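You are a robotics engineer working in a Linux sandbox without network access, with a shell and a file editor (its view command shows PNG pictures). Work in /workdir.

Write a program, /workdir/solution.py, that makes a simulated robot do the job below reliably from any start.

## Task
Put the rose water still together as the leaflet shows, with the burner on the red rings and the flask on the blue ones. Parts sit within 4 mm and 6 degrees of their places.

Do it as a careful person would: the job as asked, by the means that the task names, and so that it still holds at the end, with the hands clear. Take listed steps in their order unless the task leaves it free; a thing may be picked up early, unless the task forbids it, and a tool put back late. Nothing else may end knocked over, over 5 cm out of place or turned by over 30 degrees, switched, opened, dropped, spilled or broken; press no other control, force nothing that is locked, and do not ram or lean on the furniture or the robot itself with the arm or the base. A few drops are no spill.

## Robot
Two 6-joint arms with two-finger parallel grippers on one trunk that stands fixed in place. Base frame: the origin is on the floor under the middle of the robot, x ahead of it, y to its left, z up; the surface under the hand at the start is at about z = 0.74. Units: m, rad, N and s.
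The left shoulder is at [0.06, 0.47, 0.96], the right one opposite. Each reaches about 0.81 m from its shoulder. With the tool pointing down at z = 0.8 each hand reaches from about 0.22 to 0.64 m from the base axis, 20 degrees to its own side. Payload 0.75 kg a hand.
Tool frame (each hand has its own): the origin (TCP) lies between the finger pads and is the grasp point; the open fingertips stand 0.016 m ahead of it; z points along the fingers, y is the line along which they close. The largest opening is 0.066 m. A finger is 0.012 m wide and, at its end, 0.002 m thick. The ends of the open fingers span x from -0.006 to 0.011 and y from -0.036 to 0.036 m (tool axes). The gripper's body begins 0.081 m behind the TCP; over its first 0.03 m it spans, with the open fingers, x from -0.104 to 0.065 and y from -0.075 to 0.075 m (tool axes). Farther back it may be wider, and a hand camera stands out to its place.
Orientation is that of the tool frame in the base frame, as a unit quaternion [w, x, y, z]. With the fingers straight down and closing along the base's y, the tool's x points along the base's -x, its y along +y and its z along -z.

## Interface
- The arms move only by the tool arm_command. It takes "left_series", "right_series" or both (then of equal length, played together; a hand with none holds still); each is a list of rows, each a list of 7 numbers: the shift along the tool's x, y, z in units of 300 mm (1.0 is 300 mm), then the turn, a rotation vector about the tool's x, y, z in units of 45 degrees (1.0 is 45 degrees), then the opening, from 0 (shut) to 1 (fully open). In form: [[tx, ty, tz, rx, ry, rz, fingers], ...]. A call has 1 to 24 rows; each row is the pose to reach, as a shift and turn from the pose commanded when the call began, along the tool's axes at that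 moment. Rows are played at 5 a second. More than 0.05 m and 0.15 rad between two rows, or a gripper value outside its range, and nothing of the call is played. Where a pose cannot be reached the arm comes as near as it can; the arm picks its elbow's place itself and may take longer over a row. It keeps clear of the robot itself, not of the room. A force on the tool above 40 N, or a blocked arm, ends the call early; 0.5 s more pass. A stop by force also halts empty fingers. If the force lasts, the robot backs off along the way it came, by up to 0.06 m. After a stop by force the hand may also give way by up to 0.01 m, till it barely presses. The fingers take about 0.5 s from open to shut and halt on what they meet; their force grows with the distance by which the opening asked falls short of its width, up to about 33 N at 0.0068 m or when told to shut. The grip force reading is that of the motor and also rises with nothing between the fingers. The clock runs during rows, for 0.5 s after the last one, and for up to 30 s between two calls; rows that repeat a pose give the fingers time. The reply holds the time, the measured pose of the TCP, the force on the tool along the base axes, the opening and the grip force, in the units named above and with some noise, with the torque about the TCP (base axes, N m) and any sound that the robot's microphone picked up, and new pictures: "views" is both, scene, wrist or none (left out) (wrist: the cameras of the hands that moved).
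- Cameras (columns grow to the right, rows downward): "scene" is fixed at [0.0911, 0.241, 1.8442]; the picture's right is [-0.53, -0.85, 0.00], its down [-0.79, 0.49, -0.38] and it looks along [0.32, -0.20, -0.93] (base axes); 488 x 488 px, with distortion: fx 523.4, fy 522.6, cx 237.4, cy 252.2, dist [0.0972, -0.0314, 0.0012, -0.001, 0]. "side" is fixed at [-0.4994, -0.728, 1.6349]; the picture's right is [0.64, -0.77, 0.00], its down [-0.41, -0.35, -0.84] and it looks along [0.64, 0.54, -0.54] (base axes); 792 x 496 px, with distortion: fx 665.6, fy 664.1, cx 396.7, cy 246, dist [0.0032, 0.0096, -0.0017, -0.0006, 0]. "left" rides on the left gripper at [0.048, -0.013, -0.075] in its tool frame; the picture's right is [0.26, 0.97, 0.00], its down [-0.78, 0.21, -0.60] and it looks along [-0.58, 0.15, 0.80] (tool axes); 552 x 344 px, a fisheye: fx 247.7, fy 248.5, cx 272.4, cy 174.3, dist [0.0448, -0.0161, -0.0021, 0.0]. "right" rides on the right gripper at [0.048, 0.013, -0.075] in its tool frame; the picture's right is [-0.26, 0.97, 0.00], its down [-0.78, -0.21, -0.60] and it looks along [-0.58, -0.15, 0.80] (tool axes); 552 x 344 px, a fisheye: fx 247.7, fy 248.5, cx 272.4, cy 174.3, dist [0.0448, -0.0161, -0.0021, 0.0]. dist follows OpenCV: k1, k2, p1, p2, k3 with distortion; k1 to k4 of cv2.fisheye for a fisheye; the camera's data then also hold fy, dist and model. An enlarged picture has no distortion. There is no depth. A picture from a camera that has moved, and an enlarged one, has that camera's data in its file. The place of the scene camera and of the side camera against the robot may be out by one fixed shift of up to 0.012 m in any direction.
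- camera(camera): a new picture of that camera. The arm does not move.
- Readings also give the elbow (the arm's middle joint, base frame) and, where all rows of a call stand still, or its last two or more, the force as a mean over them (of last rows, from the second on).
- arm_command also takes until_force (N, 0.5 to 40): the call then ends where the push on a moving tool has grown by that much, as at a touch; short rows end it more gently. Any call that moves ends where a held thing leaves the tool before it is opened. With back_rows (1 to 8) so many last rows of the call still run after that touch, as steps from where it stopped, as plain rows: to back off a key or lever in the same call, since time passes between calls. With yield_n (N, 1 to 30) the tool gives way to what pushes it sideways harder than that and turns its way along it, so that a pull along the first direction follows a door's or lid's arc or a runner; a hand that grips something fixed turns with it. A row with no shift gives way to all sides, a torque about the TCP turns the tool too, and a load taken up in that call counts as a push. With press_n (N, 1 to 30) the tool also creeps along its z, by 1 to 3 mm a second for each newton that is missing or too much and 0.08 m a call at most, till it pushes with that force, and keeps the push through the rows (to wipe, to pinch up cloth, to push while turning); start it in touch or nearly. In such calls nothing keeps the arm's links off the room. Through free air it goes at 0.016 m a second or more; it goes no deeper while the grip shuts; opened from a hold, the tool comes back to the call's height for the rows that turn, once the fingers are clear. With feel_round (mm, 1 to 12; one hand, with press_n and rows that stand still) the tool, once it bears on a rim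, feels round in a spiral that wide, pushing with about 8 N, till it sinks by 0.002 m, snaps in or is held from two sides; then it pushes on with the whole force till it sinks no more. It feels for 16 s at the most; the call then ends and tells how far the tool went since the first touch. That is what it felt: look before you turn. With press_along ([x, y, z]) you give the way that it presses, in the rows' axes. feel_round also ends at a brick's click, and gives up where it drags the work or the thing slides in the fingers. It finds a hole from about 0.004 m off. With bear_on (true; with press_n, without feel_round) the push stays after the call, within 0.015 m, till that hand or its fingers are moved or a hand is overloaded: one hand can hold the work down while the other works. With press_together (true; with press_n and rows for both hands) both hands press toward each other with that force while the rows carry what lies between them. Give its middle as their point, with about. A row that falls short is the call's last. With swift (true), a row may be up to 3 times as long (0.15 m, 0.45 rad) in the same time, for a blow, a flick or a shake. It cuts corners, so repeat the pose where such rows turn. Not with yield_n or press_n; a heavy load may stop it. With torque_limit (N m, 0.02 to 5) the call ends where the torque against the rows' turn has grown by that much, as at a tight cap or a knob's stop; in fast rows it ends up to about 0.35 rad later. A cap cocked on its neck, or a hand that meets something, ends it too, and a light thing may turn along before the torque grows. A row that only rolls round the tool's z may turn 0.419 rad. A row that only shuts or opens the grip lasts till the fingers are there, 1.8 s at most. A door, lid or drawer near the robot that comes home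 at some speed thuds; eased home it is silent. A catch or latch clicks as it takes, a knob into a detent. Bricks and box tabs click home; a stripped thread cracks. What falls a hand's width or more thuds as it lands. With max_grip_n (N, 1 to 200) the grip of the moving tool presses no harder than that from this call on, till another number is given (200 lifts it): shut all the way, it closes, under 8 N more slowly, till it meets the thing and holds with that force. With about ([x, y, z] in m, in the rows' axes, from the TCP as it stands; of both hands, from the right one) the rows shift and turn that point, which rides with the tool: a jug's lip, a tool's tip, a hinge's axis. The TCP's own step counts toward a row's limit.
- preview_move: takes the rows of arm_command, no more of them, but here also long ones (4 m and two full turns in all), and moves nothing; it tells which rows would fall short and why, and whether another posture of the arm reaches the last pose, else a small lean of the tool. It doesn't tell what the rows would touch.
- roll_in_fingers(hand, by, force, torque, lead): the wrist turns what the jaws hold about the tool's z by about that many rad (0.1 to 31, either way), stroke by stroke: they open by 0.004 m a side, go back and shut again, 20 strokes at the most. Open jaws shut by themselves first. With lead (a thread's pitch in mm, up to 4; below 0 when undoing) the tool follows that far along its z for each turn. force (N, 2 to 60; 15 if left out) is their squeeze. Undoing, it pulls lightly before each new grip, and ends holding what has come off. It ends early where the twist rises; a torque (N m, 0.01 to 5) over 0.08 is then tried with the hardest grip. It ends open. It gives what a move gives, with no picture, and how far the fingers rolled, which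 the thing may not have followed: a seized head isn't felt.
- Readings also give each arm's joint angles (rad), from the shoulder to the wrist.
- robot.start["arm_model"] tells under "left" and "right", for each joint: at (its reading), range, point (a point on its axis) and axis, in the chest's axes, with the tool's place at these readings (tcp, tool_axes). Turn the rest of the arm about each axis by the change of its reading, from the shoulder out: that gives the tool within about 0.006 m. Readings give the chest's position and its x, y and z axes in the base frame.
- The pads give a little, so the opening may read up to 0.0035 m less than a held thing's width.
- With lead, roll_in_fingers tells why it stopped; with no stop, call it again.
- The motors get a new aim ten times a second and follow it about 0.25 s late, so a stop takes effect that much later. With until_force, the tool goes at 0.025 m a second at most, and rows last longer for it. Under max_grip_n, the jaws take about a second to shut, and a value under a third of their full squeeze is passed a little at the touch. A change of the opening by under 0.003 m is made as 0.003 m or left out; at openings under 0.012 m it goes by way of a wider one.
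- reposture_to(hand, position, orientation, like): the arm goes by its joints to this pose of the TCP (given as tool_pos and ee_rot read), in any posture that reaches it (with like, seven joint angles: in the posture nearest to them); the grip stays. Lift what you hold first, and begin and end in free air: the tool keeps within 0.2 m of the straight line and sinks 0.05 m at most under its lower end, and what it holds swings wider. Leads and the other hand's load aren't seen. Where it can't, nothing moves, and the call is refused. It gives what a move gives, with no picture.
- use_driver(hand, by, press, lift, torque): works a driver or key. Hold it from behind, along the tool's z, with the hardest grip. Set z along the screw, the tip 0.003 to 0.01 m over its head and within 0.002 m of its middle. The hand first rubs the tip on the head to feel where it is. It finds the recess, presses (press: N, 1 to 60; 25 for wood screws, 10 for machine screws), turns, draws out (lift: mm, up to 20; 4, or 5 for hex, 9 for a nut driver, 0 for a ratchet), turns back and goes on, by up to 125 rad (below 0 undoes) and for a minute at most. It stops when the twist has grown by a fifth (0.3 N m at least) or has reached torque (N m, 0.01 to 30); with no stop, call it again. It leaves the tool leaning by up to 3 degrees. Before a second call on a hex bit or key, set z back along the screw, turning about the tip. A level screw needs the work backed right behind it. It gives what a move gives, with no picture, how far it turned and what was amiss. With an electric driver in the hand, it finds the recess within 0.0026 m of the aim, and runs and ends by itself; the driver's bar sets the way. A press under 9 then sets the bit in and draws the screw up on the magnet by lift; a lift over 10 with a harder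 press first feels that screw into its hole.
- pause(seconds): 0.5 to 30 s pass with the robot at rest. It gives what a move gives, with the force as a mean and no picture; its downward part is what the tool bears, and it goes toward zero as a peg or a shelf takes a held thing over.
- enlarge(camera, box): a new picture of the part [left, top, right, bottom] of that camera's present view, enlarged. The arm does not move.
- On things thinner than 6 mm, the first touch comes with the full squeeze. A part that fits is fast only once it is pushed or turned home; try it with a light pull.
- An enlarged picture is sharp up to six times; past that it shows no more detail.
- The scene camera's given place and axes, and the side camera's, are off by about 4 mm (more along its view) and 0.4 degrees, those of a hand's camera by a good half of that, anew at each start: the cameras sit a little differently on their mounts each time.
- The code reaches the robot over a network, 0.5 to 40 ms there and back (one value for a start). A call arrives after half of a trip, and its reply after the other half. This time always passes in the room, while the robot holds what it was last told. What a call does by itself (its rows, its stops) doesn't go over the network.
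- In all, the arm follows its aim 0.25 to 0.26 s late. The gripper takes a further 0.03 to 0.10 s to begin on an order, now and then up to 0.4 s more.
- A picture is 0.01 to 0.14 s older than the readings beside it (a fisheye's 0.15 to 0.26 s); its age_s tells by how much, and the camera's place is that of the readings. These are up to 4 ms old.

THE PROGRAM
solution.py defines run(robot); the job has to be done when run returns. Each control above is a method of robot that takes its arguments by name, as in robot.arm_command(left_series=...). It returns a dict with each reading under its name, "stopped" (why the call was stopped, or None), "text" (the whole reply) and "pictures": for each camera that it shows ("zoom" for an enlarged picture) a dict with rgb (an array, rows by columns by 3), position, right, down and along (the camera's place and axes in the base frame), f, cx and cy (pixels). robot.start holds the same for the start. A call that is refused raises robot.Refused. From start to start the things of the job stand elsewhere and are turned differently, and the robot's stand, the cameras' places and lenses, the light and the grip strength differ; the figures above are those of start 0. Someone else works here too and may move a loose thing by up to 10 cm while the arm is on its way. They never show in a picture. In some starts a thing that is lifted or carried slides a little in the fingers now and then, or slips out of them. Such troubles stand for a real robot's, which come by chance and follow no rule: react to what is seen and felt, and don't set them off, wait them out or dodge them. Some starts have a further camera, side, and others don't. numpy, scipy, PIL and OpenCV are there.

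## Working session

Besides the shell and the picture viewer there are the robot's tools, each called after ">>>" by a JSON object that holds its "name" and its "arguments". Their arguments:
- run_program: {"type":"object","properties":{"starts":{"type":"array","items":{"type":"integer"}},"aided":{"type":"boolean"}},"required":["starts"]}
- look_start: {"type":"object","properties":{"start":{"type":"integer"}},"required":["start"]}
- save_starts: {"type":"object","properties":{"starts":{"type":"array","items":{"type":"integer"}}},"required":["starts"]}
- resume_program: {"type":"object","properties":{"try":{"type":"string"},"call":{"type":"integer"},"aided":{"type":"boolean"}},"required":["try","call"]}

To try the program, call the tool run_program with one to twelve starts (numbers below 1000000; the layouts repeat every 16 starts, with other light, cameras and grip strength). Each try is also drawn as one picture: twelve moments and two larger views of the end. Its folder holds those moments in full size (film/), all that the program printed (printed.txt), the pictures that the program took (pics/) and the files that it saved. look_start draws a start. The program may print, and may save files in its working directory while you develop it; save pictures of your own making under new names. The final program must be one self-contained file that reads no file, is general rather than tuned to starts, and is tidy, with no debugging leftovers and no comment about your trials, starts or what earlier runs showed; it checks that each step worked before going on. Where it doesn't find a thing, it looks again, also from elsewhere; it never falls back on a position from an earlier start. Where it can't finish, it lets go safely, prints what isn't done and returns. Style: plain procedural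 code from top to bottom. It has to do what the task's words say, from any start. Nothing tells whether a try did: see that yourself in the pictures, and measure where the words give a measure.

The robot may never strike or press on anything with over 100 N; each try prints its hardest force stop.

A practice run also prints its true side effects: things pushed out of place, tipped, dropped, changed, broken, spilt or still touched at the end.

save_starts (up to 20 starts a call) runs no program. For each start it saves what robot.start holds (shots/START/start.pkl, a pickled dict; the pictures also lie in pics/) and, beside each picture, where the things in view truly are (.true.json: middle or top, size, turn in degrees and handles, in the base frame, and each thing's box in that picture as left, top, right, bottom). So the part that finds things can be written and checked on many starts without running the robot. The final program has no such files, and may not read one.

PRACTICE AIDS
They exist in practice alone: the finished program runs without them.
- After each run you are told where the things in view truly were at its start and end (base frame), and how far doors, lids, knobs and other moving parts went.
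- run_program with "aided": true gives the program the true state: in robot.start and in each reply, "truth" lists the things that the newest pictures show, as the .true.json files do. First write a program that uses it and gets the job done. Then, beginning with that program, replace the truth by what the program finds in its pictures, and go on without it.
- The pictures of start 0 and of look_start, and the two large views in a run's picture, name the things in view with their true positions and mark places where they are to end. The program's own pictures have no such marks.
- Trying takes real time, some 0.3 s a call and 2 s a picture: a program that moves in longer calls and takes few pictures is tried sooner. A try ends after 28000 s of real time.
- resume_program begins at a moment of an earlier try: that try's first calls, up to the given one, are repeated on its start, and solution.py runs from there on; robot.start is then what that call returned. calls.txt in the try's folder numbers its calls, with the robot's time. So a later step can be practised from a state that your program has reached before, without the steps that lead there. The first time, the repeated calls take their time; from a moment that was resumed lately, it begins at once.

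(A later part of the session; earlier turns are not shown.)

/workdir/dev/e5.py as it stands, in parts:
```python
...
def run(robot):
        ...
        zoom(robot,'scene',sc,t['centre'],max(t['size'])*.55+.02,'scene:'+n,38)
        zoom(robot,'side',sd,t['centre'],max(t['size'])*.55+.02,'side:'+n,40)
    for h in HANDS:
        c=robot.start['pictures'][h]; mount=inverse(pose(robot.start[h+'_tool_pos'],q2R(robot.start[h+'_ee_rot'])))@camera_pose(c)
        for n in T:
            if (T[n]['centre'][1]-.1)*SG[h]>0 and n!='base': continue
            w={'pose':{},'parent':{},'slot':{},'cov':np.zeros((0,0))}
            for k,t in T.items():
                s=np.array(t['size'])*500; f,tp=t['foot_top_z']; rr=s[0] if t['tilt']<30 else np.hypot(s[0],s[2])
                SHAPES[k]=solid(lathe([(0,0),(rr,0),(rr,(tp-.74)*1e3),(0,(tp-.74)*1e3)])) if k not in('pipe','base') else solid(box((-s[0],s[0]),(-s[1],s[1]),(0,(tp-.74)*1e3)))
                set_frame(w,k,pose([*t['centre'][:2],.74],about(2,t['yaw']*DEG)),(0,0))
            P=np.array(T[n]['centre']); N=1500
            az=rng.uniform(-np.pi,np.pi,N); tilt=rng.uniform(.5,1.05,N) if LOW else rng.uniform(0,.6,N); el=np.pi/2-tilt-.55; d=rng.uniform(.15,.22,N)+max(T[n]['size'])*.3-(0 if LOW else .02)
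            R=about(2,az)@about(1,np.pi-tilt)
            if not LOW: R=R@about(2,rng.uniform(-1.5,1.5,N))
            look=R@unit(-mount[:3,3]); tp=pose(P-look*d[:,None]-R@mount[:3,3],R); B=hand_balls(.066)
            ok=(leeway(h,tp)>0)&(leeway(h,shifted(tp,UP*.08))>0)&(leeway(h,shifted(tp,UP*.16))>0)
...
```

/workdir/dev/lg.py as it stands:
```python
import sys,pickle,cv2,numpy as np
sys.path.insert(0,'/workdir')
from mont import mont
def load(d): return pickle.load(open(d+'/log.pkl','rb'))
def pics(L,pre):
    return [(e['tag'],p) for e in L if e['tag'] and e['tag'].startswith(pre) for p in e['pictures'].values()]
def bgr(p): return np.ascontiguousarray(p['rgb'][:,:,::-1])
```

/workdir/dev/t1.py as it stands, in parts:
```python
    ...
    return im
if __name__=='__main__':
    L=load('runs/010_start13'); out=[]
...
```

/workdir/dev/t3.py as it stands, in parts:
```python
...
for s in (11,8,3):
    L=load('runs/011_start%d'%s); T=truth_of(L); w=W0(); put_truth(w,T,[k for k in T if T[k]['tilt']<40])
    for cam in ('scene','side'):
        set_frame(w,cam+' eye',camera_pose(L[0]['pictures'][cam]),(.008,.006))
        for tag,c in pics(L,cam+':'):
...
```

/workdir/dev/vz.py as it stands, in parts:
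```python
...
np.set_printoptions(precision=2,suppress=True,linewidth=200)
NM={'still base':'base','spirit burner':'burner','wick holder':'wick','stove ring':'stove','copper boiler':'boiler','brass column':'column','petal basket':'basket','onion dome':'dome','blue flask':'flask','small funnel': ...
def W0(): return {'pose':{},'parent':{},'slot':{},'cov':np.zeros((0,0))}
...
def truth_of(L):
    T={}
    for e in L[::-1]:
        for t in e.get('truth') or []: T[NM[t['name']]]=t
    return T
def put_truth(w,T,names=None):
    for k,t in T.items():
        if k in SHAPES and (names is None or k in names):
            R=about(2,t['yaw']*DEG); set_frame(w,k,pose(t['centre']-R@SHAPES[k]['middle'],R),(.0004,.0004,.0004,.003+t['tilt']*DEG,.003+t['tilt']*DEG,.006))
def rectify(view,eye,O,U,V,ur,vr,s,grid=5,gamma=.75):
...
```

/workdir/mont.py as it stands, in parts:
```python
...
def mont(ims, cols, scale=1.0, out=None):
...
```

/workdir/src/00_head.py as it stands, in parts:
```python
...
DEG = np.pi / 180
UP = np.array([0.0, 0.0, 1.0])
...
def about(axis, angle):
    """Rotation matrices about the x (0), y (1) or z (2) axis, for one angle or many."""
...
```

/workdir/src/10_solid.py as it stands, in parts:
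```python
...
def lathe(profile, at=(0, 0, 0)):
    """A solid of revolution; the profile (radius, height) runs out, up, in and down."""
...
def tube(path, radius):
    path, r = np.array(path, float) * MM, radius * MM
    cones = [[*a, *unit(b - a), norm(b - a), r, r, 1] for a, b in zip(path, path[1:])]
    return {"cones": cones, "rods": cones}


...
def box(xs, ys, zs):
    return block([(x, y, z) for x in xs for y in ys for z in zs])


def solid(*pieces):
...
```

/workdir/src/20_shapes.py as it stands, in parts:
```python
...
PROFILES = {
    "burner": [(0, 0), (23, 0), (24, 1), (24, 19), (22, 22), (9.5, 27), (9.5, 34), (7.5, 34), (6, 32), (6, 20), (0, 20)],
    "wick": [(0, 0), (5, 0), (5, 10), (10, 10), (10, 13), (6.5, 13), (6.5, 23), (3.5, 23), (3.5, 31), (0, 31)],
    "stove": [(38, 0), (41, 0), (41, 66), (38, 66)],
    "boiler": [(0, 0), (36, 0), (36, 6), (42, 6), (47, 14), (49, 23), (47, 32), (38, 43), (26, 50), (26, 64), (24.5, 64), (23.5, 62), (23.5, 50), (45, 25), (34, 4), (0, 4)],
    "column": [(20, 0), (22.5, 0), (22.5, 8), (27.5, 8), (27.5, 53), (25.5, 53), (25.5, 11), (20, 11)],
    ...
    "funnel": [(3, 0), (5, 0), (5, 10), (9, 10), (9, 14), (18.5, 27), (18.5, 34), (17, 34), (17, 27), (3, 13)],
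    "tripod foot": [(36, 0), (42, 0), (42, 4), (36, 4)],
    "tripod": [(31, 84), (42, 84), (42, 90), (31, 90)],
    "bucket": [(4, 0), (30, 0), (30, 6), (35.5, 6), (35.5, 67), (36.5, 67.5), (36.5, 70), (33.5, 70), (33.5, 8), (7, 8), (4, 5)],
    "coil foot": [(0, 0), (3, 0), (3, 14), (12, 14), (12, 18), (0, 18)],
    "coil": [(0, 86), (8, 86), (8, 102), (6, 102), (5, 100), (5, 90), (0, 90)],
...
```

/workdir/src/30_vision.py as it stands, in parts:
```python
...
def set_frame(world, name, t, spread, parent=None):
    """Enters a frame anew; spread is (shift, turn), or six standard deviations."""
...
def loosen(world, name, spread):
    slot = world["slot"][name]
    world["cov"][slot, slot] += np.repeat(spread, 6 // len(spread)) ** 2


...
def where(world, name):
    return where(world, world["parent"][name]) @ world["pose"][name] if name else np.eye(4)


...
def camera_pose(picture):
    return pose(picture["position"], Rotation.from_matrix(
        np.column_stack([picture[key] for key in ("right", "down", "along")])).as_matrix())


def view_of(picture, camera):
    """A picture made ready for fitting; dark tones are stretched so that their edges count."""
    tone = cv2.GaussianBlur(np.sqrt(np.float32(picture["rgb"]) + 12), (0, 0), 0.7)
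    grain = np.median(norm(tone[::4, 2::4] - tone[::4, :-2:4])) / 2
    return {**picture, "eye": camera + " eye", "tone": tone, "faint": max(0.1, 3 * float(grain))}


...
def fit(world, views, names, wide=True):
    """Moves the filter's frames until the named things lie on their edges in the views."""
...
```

View /workdir/v/a.png

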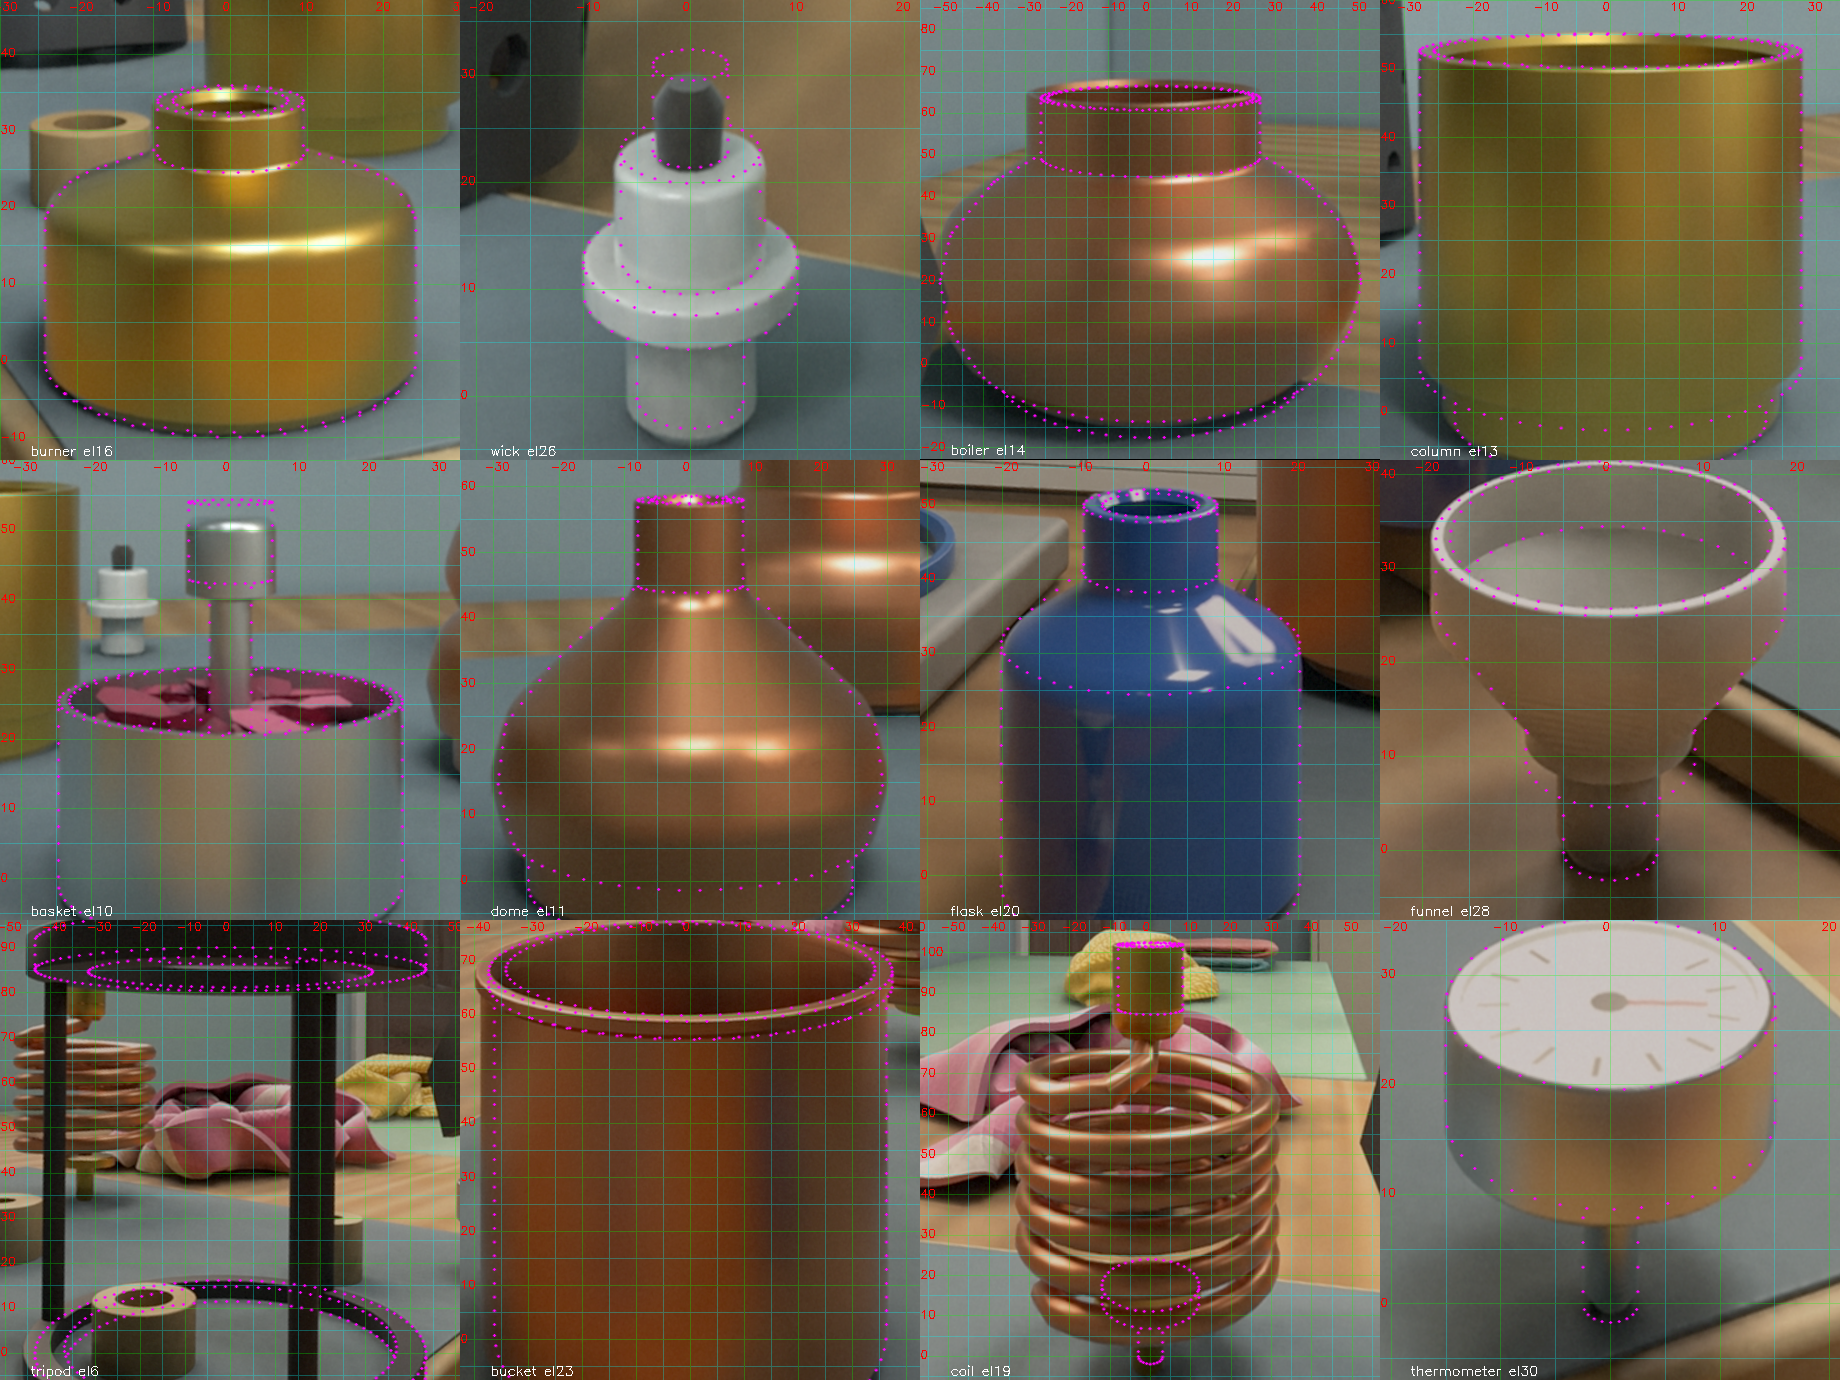

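```bash
cd /workdir; python3 - <<'EOF'
import re
s=open('src/20_shapes.py').read()
new={
"wick":"[(0, 0), (5.2, 0), (5.9, 0.8), (5.9, 11), (10, 11), (10, 14), (6.8, 14), (6.8, 24), (3.2, 24), (3.2, 28.5), (2, 31), (0, 31)]",
"boiler":"[(0, 0), (35, 0), (36, 1), (36, 7), (42, 7), (47, 14), (49, 23), (47, 32), (38, 43), (27.5, 50), (27.5, 64), (26, 64), (25, 62), (25, 50), (45, 25), (34, 4), (0, 4)]",
"basket":"[(0, 0), (24.5, 0), (24.5, 28), (23, 28), (23, 22), (3, 22), (3, 42), (6, 42), (6, 53), (5, 54), (0, 54)]",
"funnel":"[(3, 0), (5, 0), (5, 12), (8.5, 12), (8.5, 15), (18.6, 27), (18.6, 34), (17, 34), (17, 27), (3, 13)]",
"thermometer":"[(0, 0), (2.4, 0), (2.4, 16), (15, 16), (15, 28), (0, 28)]",
"bucket":"[(4, 0), (30, 0), (30, 6), (36, 6), (36, 67.5), (36.6, 68), (36.6, 70), (34, 70), (34, 8), (7, 8), (4, 5)]",
"coil":"[(0, 80), (6, 80), (8.5, 83), (8.5, 102), (7, 102), (5, 100), (5, 90), (0, 90)]",
"column":"[(21, 0), (23.5, 0), (23.5, 8), (27.5, 8), (27.5, 53), (26.5, 53), (25.3, 51), (25.3, 11), (21, 11)]",
"tripod foot":"[(37, 0), (42, 0), (42, 4), (37, 4)]",
}
for k,v in new.items(): s=re.sub(r'    "%s": \[.*\],'%k,'    "%s": %s,'%(k,v),s)
open('src/20_shapes.py','w').write(s)
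EOF
cat > dev/t4.py <<'EOF'
from vz import *
def setup(s):
    L=load('runs/011_start%d'%s); T=truth_of(L); w=W0(); put_truth(w,T,[k for k in T if T[k]['tilt']<40])
    for cam in ('scene','side'):
        set_frame(w,cam+' eye',camera_pose(L[0]['pictures'][cam]),(.008,.006))
        for tag,c in pics(L,cam+':'):
            k=tag.split(':')[1]
            if k in w['pose'] and k not in ('base','coil'):
                v=view_of(c,cam); loosen(w,cam+' eye',(.0003,0)); fit(w,[v],[k])
    return L,T,w
if __name__=='__main__':
  L,T,w=setup(11); out=[]
  def R_(k): return about(2,T[k]['yaw']*DEG)
  def foot(k): return np.r_[T[k]['centre'][:2],T[k]['foot_top_z'][0]]
  g=lambda t: pics(L,t)[0][1]
  out.append(rectify(g('scene:coil'),where(w,'scene eye'),foot('coil')+UP*.072,R_('coil')[:,0],R_('coil')[:,1],(-50,50),(-50,50),4.4))
  out.append(rectify(g('scene:tripod'),where(w,'scene eye'),foot('tripod')+UP*.004,R_('tripod')[:,0],R_('tripod')[:,1],(-55,55),(-55,55),4))
  P=rectify(g('side:pipe'),where(w,'side eye'),foot('pipe'),R_('pipe')[:,0],UP,(-90,90),(-15,100),4.9)
  B=rectify(g('scene:base'),where(w,'scene eye'),foot('base')+UP*.022,R_('base')[:,0],R_('base')[:,1],(-135,135),(-70,70),3.3)
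  L,T,w=setup(3)
  out.append(rectify(g('scene:coil'),where(w,'scene eye'),np.array(T['coil']['centre']),np.eye(3)[0],np.eye(3)[1],(-60,60),(-60,60),3.67))
  out.append(cv2.resize(bgr(g('right:zoom:coil')),(440,440)))
  A=mont(out,4); C=mont([P,B],2); mont([A,C],1,1,'v/a.png')
EOF
python3 dev/t4.py
```

```text
(no output)
```

View /workdir/v/a.png

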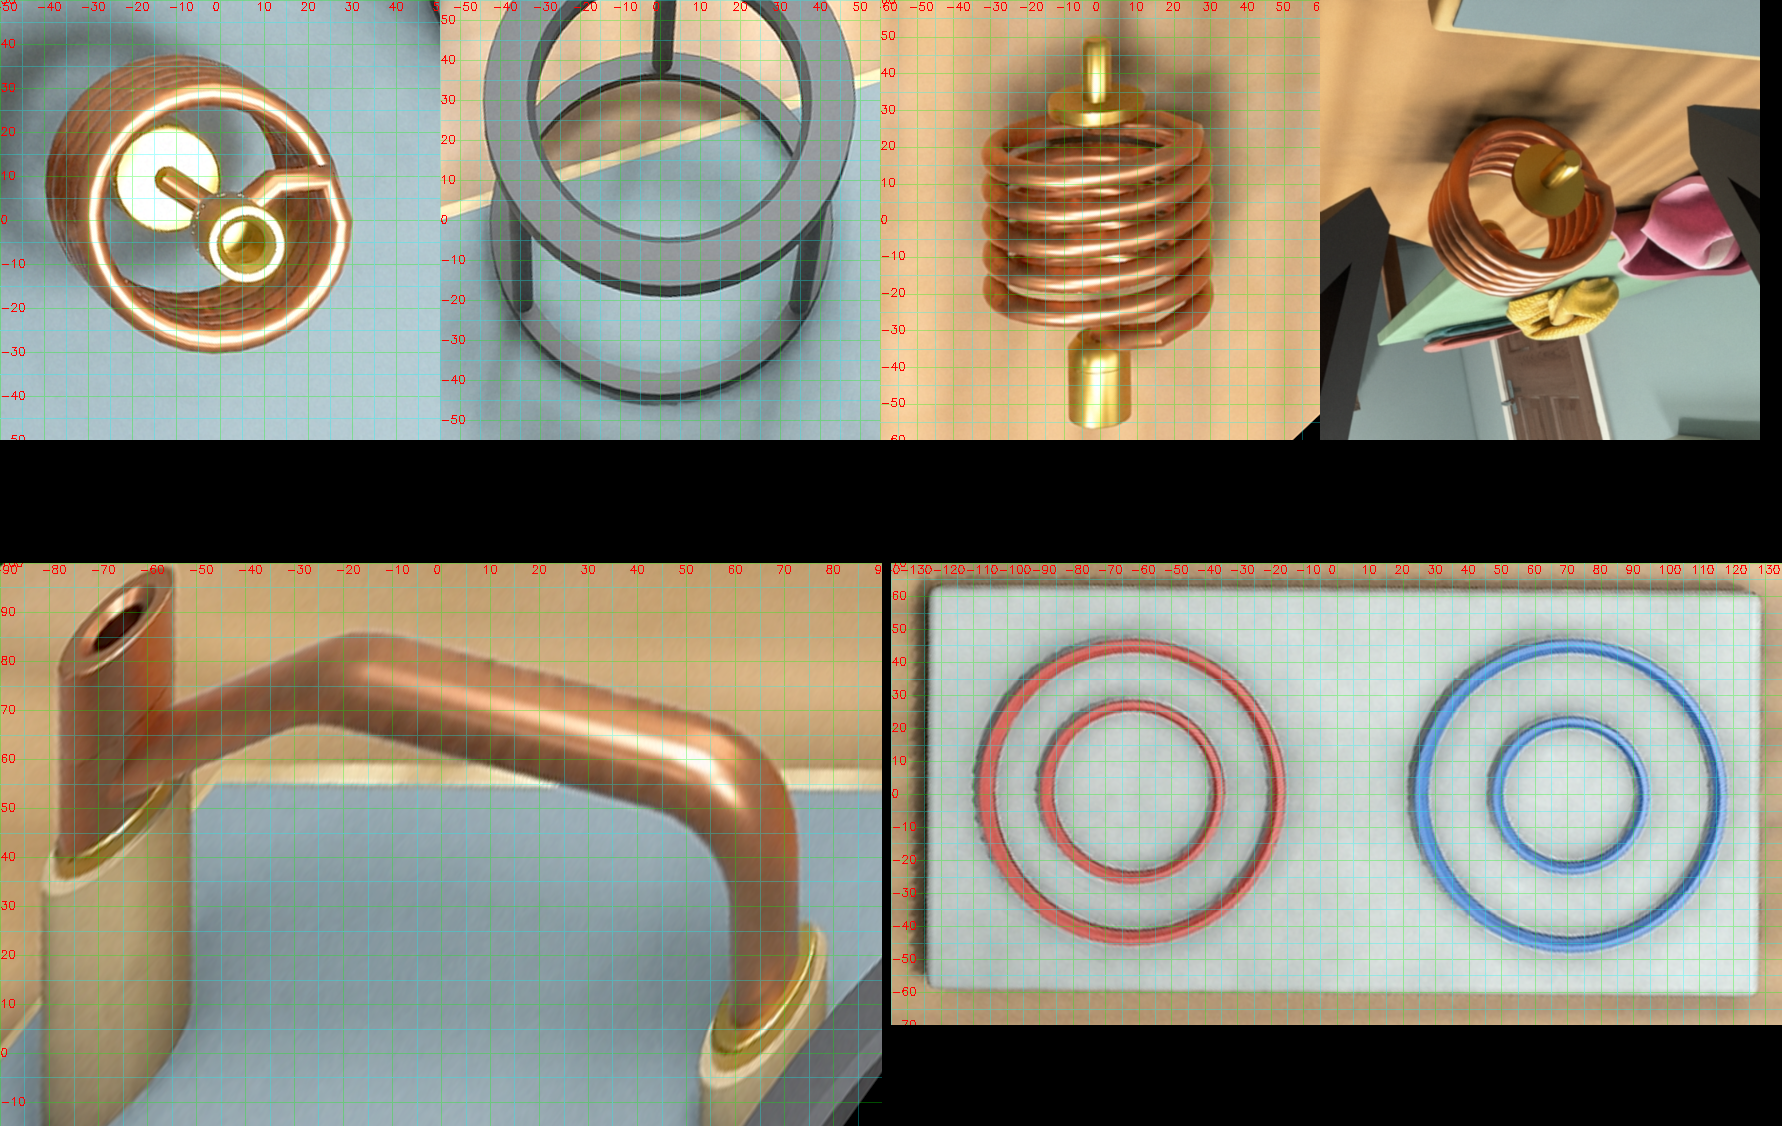

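```bash
cd /workdir; python3 - <<'EOF'
s=open('src/20_shapes.py').read()
s=s[:s.index('    "coil foot"')]+'''    "coil foot": [(0, 0), (3, 0), (3.7, 0.8), (3.7, 16), (12.5, 16), (12.5, 19), (3, 19), (3, 78), (0, 78)],
    "coil": [(0, 79), (4, 79), (8.5, 83), (8.5, 102), (7, 102), (5, 100), (5, 88), (0, 88)],
    "thermometer": [(0, 0), (2.4, 0), (2.4, 16), (15, 16), (15, 28), (0, 28)],
    "pipe": [(0, 37), (4.3, 37), (4.3, 49), (7.5, 49), (7.5, 52), (7, 52), (7, 89), (5, 89), (3, 87), (3, 70), (0, 70)],
    "pipe foot": [(0, 0), (4.3, 0), (4.3, 12), (7.5, 12), (7.5, 15), (0, 15)],
    "red inner": [(25, 16), (28, 16), (28, 21), (25, 21)],
    "red outer": [(42, 16), (46, 16), (46, 22), (42, 22)],
    "blue inner": [(21, 16), (24, 16), (24, 21), (21, 21)],
    "blue outer": [(43, 16), (47, 16), (47, 22), (43, 22)],
}
HELIX = ([(27.7 * np.cos(a), 27.7 * np.sin(a), 24 + 8 * a / (2 * np.pi))
          for a in np.linspace(0, 12 * np.pi, 6 * 14 + 1)] + [(24, 9, 73), (12, 8, 75), (0, 0, 78)])
NECK = [(-67, 0, 57), (-20, 0, 76.5), (50, 0, 59), (62, 0, 52), (67, 0, 40), (67, 0, 15)]
LEGS = [(39 * np.cos(a), 39 * np.sin(a)) for a in np.array([90, 210, 330]) * DEG]


def turned(name, x=0):
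    return lathe(PROFILES[name], (x, 0, 0))


def shapes():
    out = {name: solid(turned(name)) for name in (
        "burner", "wick", "stove", "boiler", "column", "basket", "dome", "flask", "funnel",
        "bucket", "thermometer")}
    out["tripod"] = solid(turned("tripod"), turned("tripod foot"),
                          *[tube([(x, y, 4), (x, y, 84)], 2.5) for x, y in LEGS])
    out["coil"] = solid(turned("coil"), turned("coil foot"), tube(HELIX, 3.2))
    out["pipe"] = solid(turned("pipe", -67), turned("pipe foot", 67), tube(NECK, 5))
    out["base"] = solid(box((-133, 123), (-62, 62), (0, 16)), turned("red inner", -67),
                        turned("red outer", -67), turned("blue inner", 67), turned("blue outer", 67))
    return out


SHAPES = shapes()


'''
open('src/20_shapes.py','w').write(s)
EOF
cat > dev/t5.py <<'EOF'
from t4 import *
L,T,w=setup(3); out=[]
def mosaic(O,U,V,ur,vr,s):
    acc=None
    for t,c in pics(L,'tile'):
        im=rectify(c,where(w,'scene eye'),O,U,V,ur,vr,s,grid=20)
        c2=dict(c); c2['rgb']=np.full_like(c['rgb'],255); m=rectify(c2,where(w,'scene eye'),O,U,V,ur,vr,s,grid=2000).min(2)>150
        if acc is None: acc=im
        acc[m]=im[m]
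    return acc
b=T['boiler board']; R=about(2,b['yaw']*DEG); out.append(mosaic(np.r_[b['centre'][:2],.764],R[:,0],R[:,1],(-160,160),(-170,170),1.6))
out.append(mosaic(np.r_[.488,-.262,.764],-np.eye(3)[1],np.eye(3)[0],(-160,160),(-170,170),1.6))
a=bgr(pics(L,'scene')[0][1]); b=bgr(L[0]['pictures']['side'])
mont([np.hstack(out+[cv2.resize(a,(544,544))]),np.hstack([b,bgr(load('runs/011_start8')[0]['pictures']['side'])])],1,1,'v/a.png')
EOF
python3 dev/t5.py
```

```text
(no output)
```

View /workdir/v/a.png

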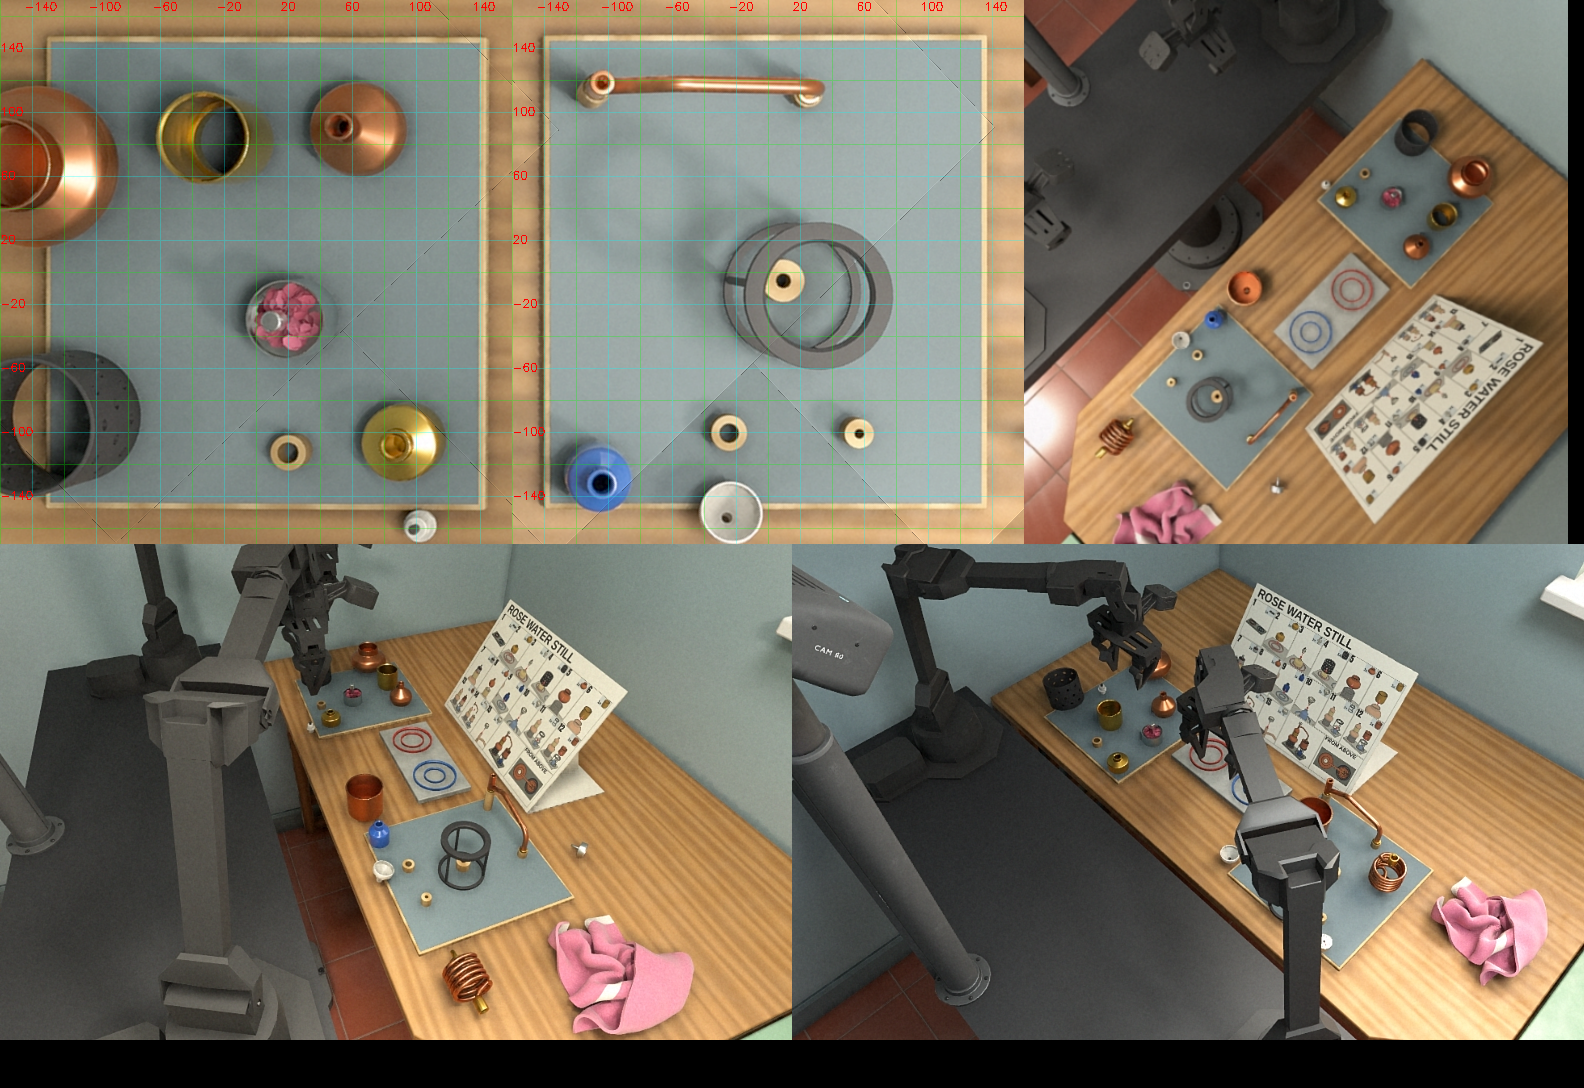

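```bash
cd /workdir && ls . src dev runs shots v | head -150 && wc -l src/*.py dev/*.py
```

```text
.:
dev
mont.py
pics
runs
shots
solution.py
src
start0
v

dev:
e1.py
e2.py
e3.py
e4.py
e5.py
kin0.py
lg.py
t1.py
t2.py
t3.py
t4.py
t5.py
vz.py

runs:
002_start0
003_start1
005_start11
006_start11
006_start3
007_start15
008_start15
009_start13
010_start13
011_start11
011_start3
011_start8

shots:
0
1
10
1003
11
12
13
14
15
16
17
18
19
2
2005
3
30007
35
4
400009
5
500010
51
6
7
8
9
999999

src:
00_head.py
10_solid.py
15_dist.py
20_shapes.py
25_arm.py
30_vision.py
35_space.py

v:
a.png
best.pkl
   95 src/00_head.py
  131 src/10_solid.py
   22 src/15_dist.py
   51 src/20_shapes.py
   72 src/25_arm.py
  232 src/30_vision.py
   12 src/35_space.py
   21 dev/e1.py
   19 dev/e2.py
   13 dev/e3.py
   18 dev/e4.py
   43 dev/e5.py
   81 dev/kin0.py
    7 dev/lg.py
   32 dev/t1.py
   15 dev/t2.py
   24 dev/t3.py
   23 dev/t4.py
   14 dev/t5.py
   52 dev/vz.py
  977 total
```

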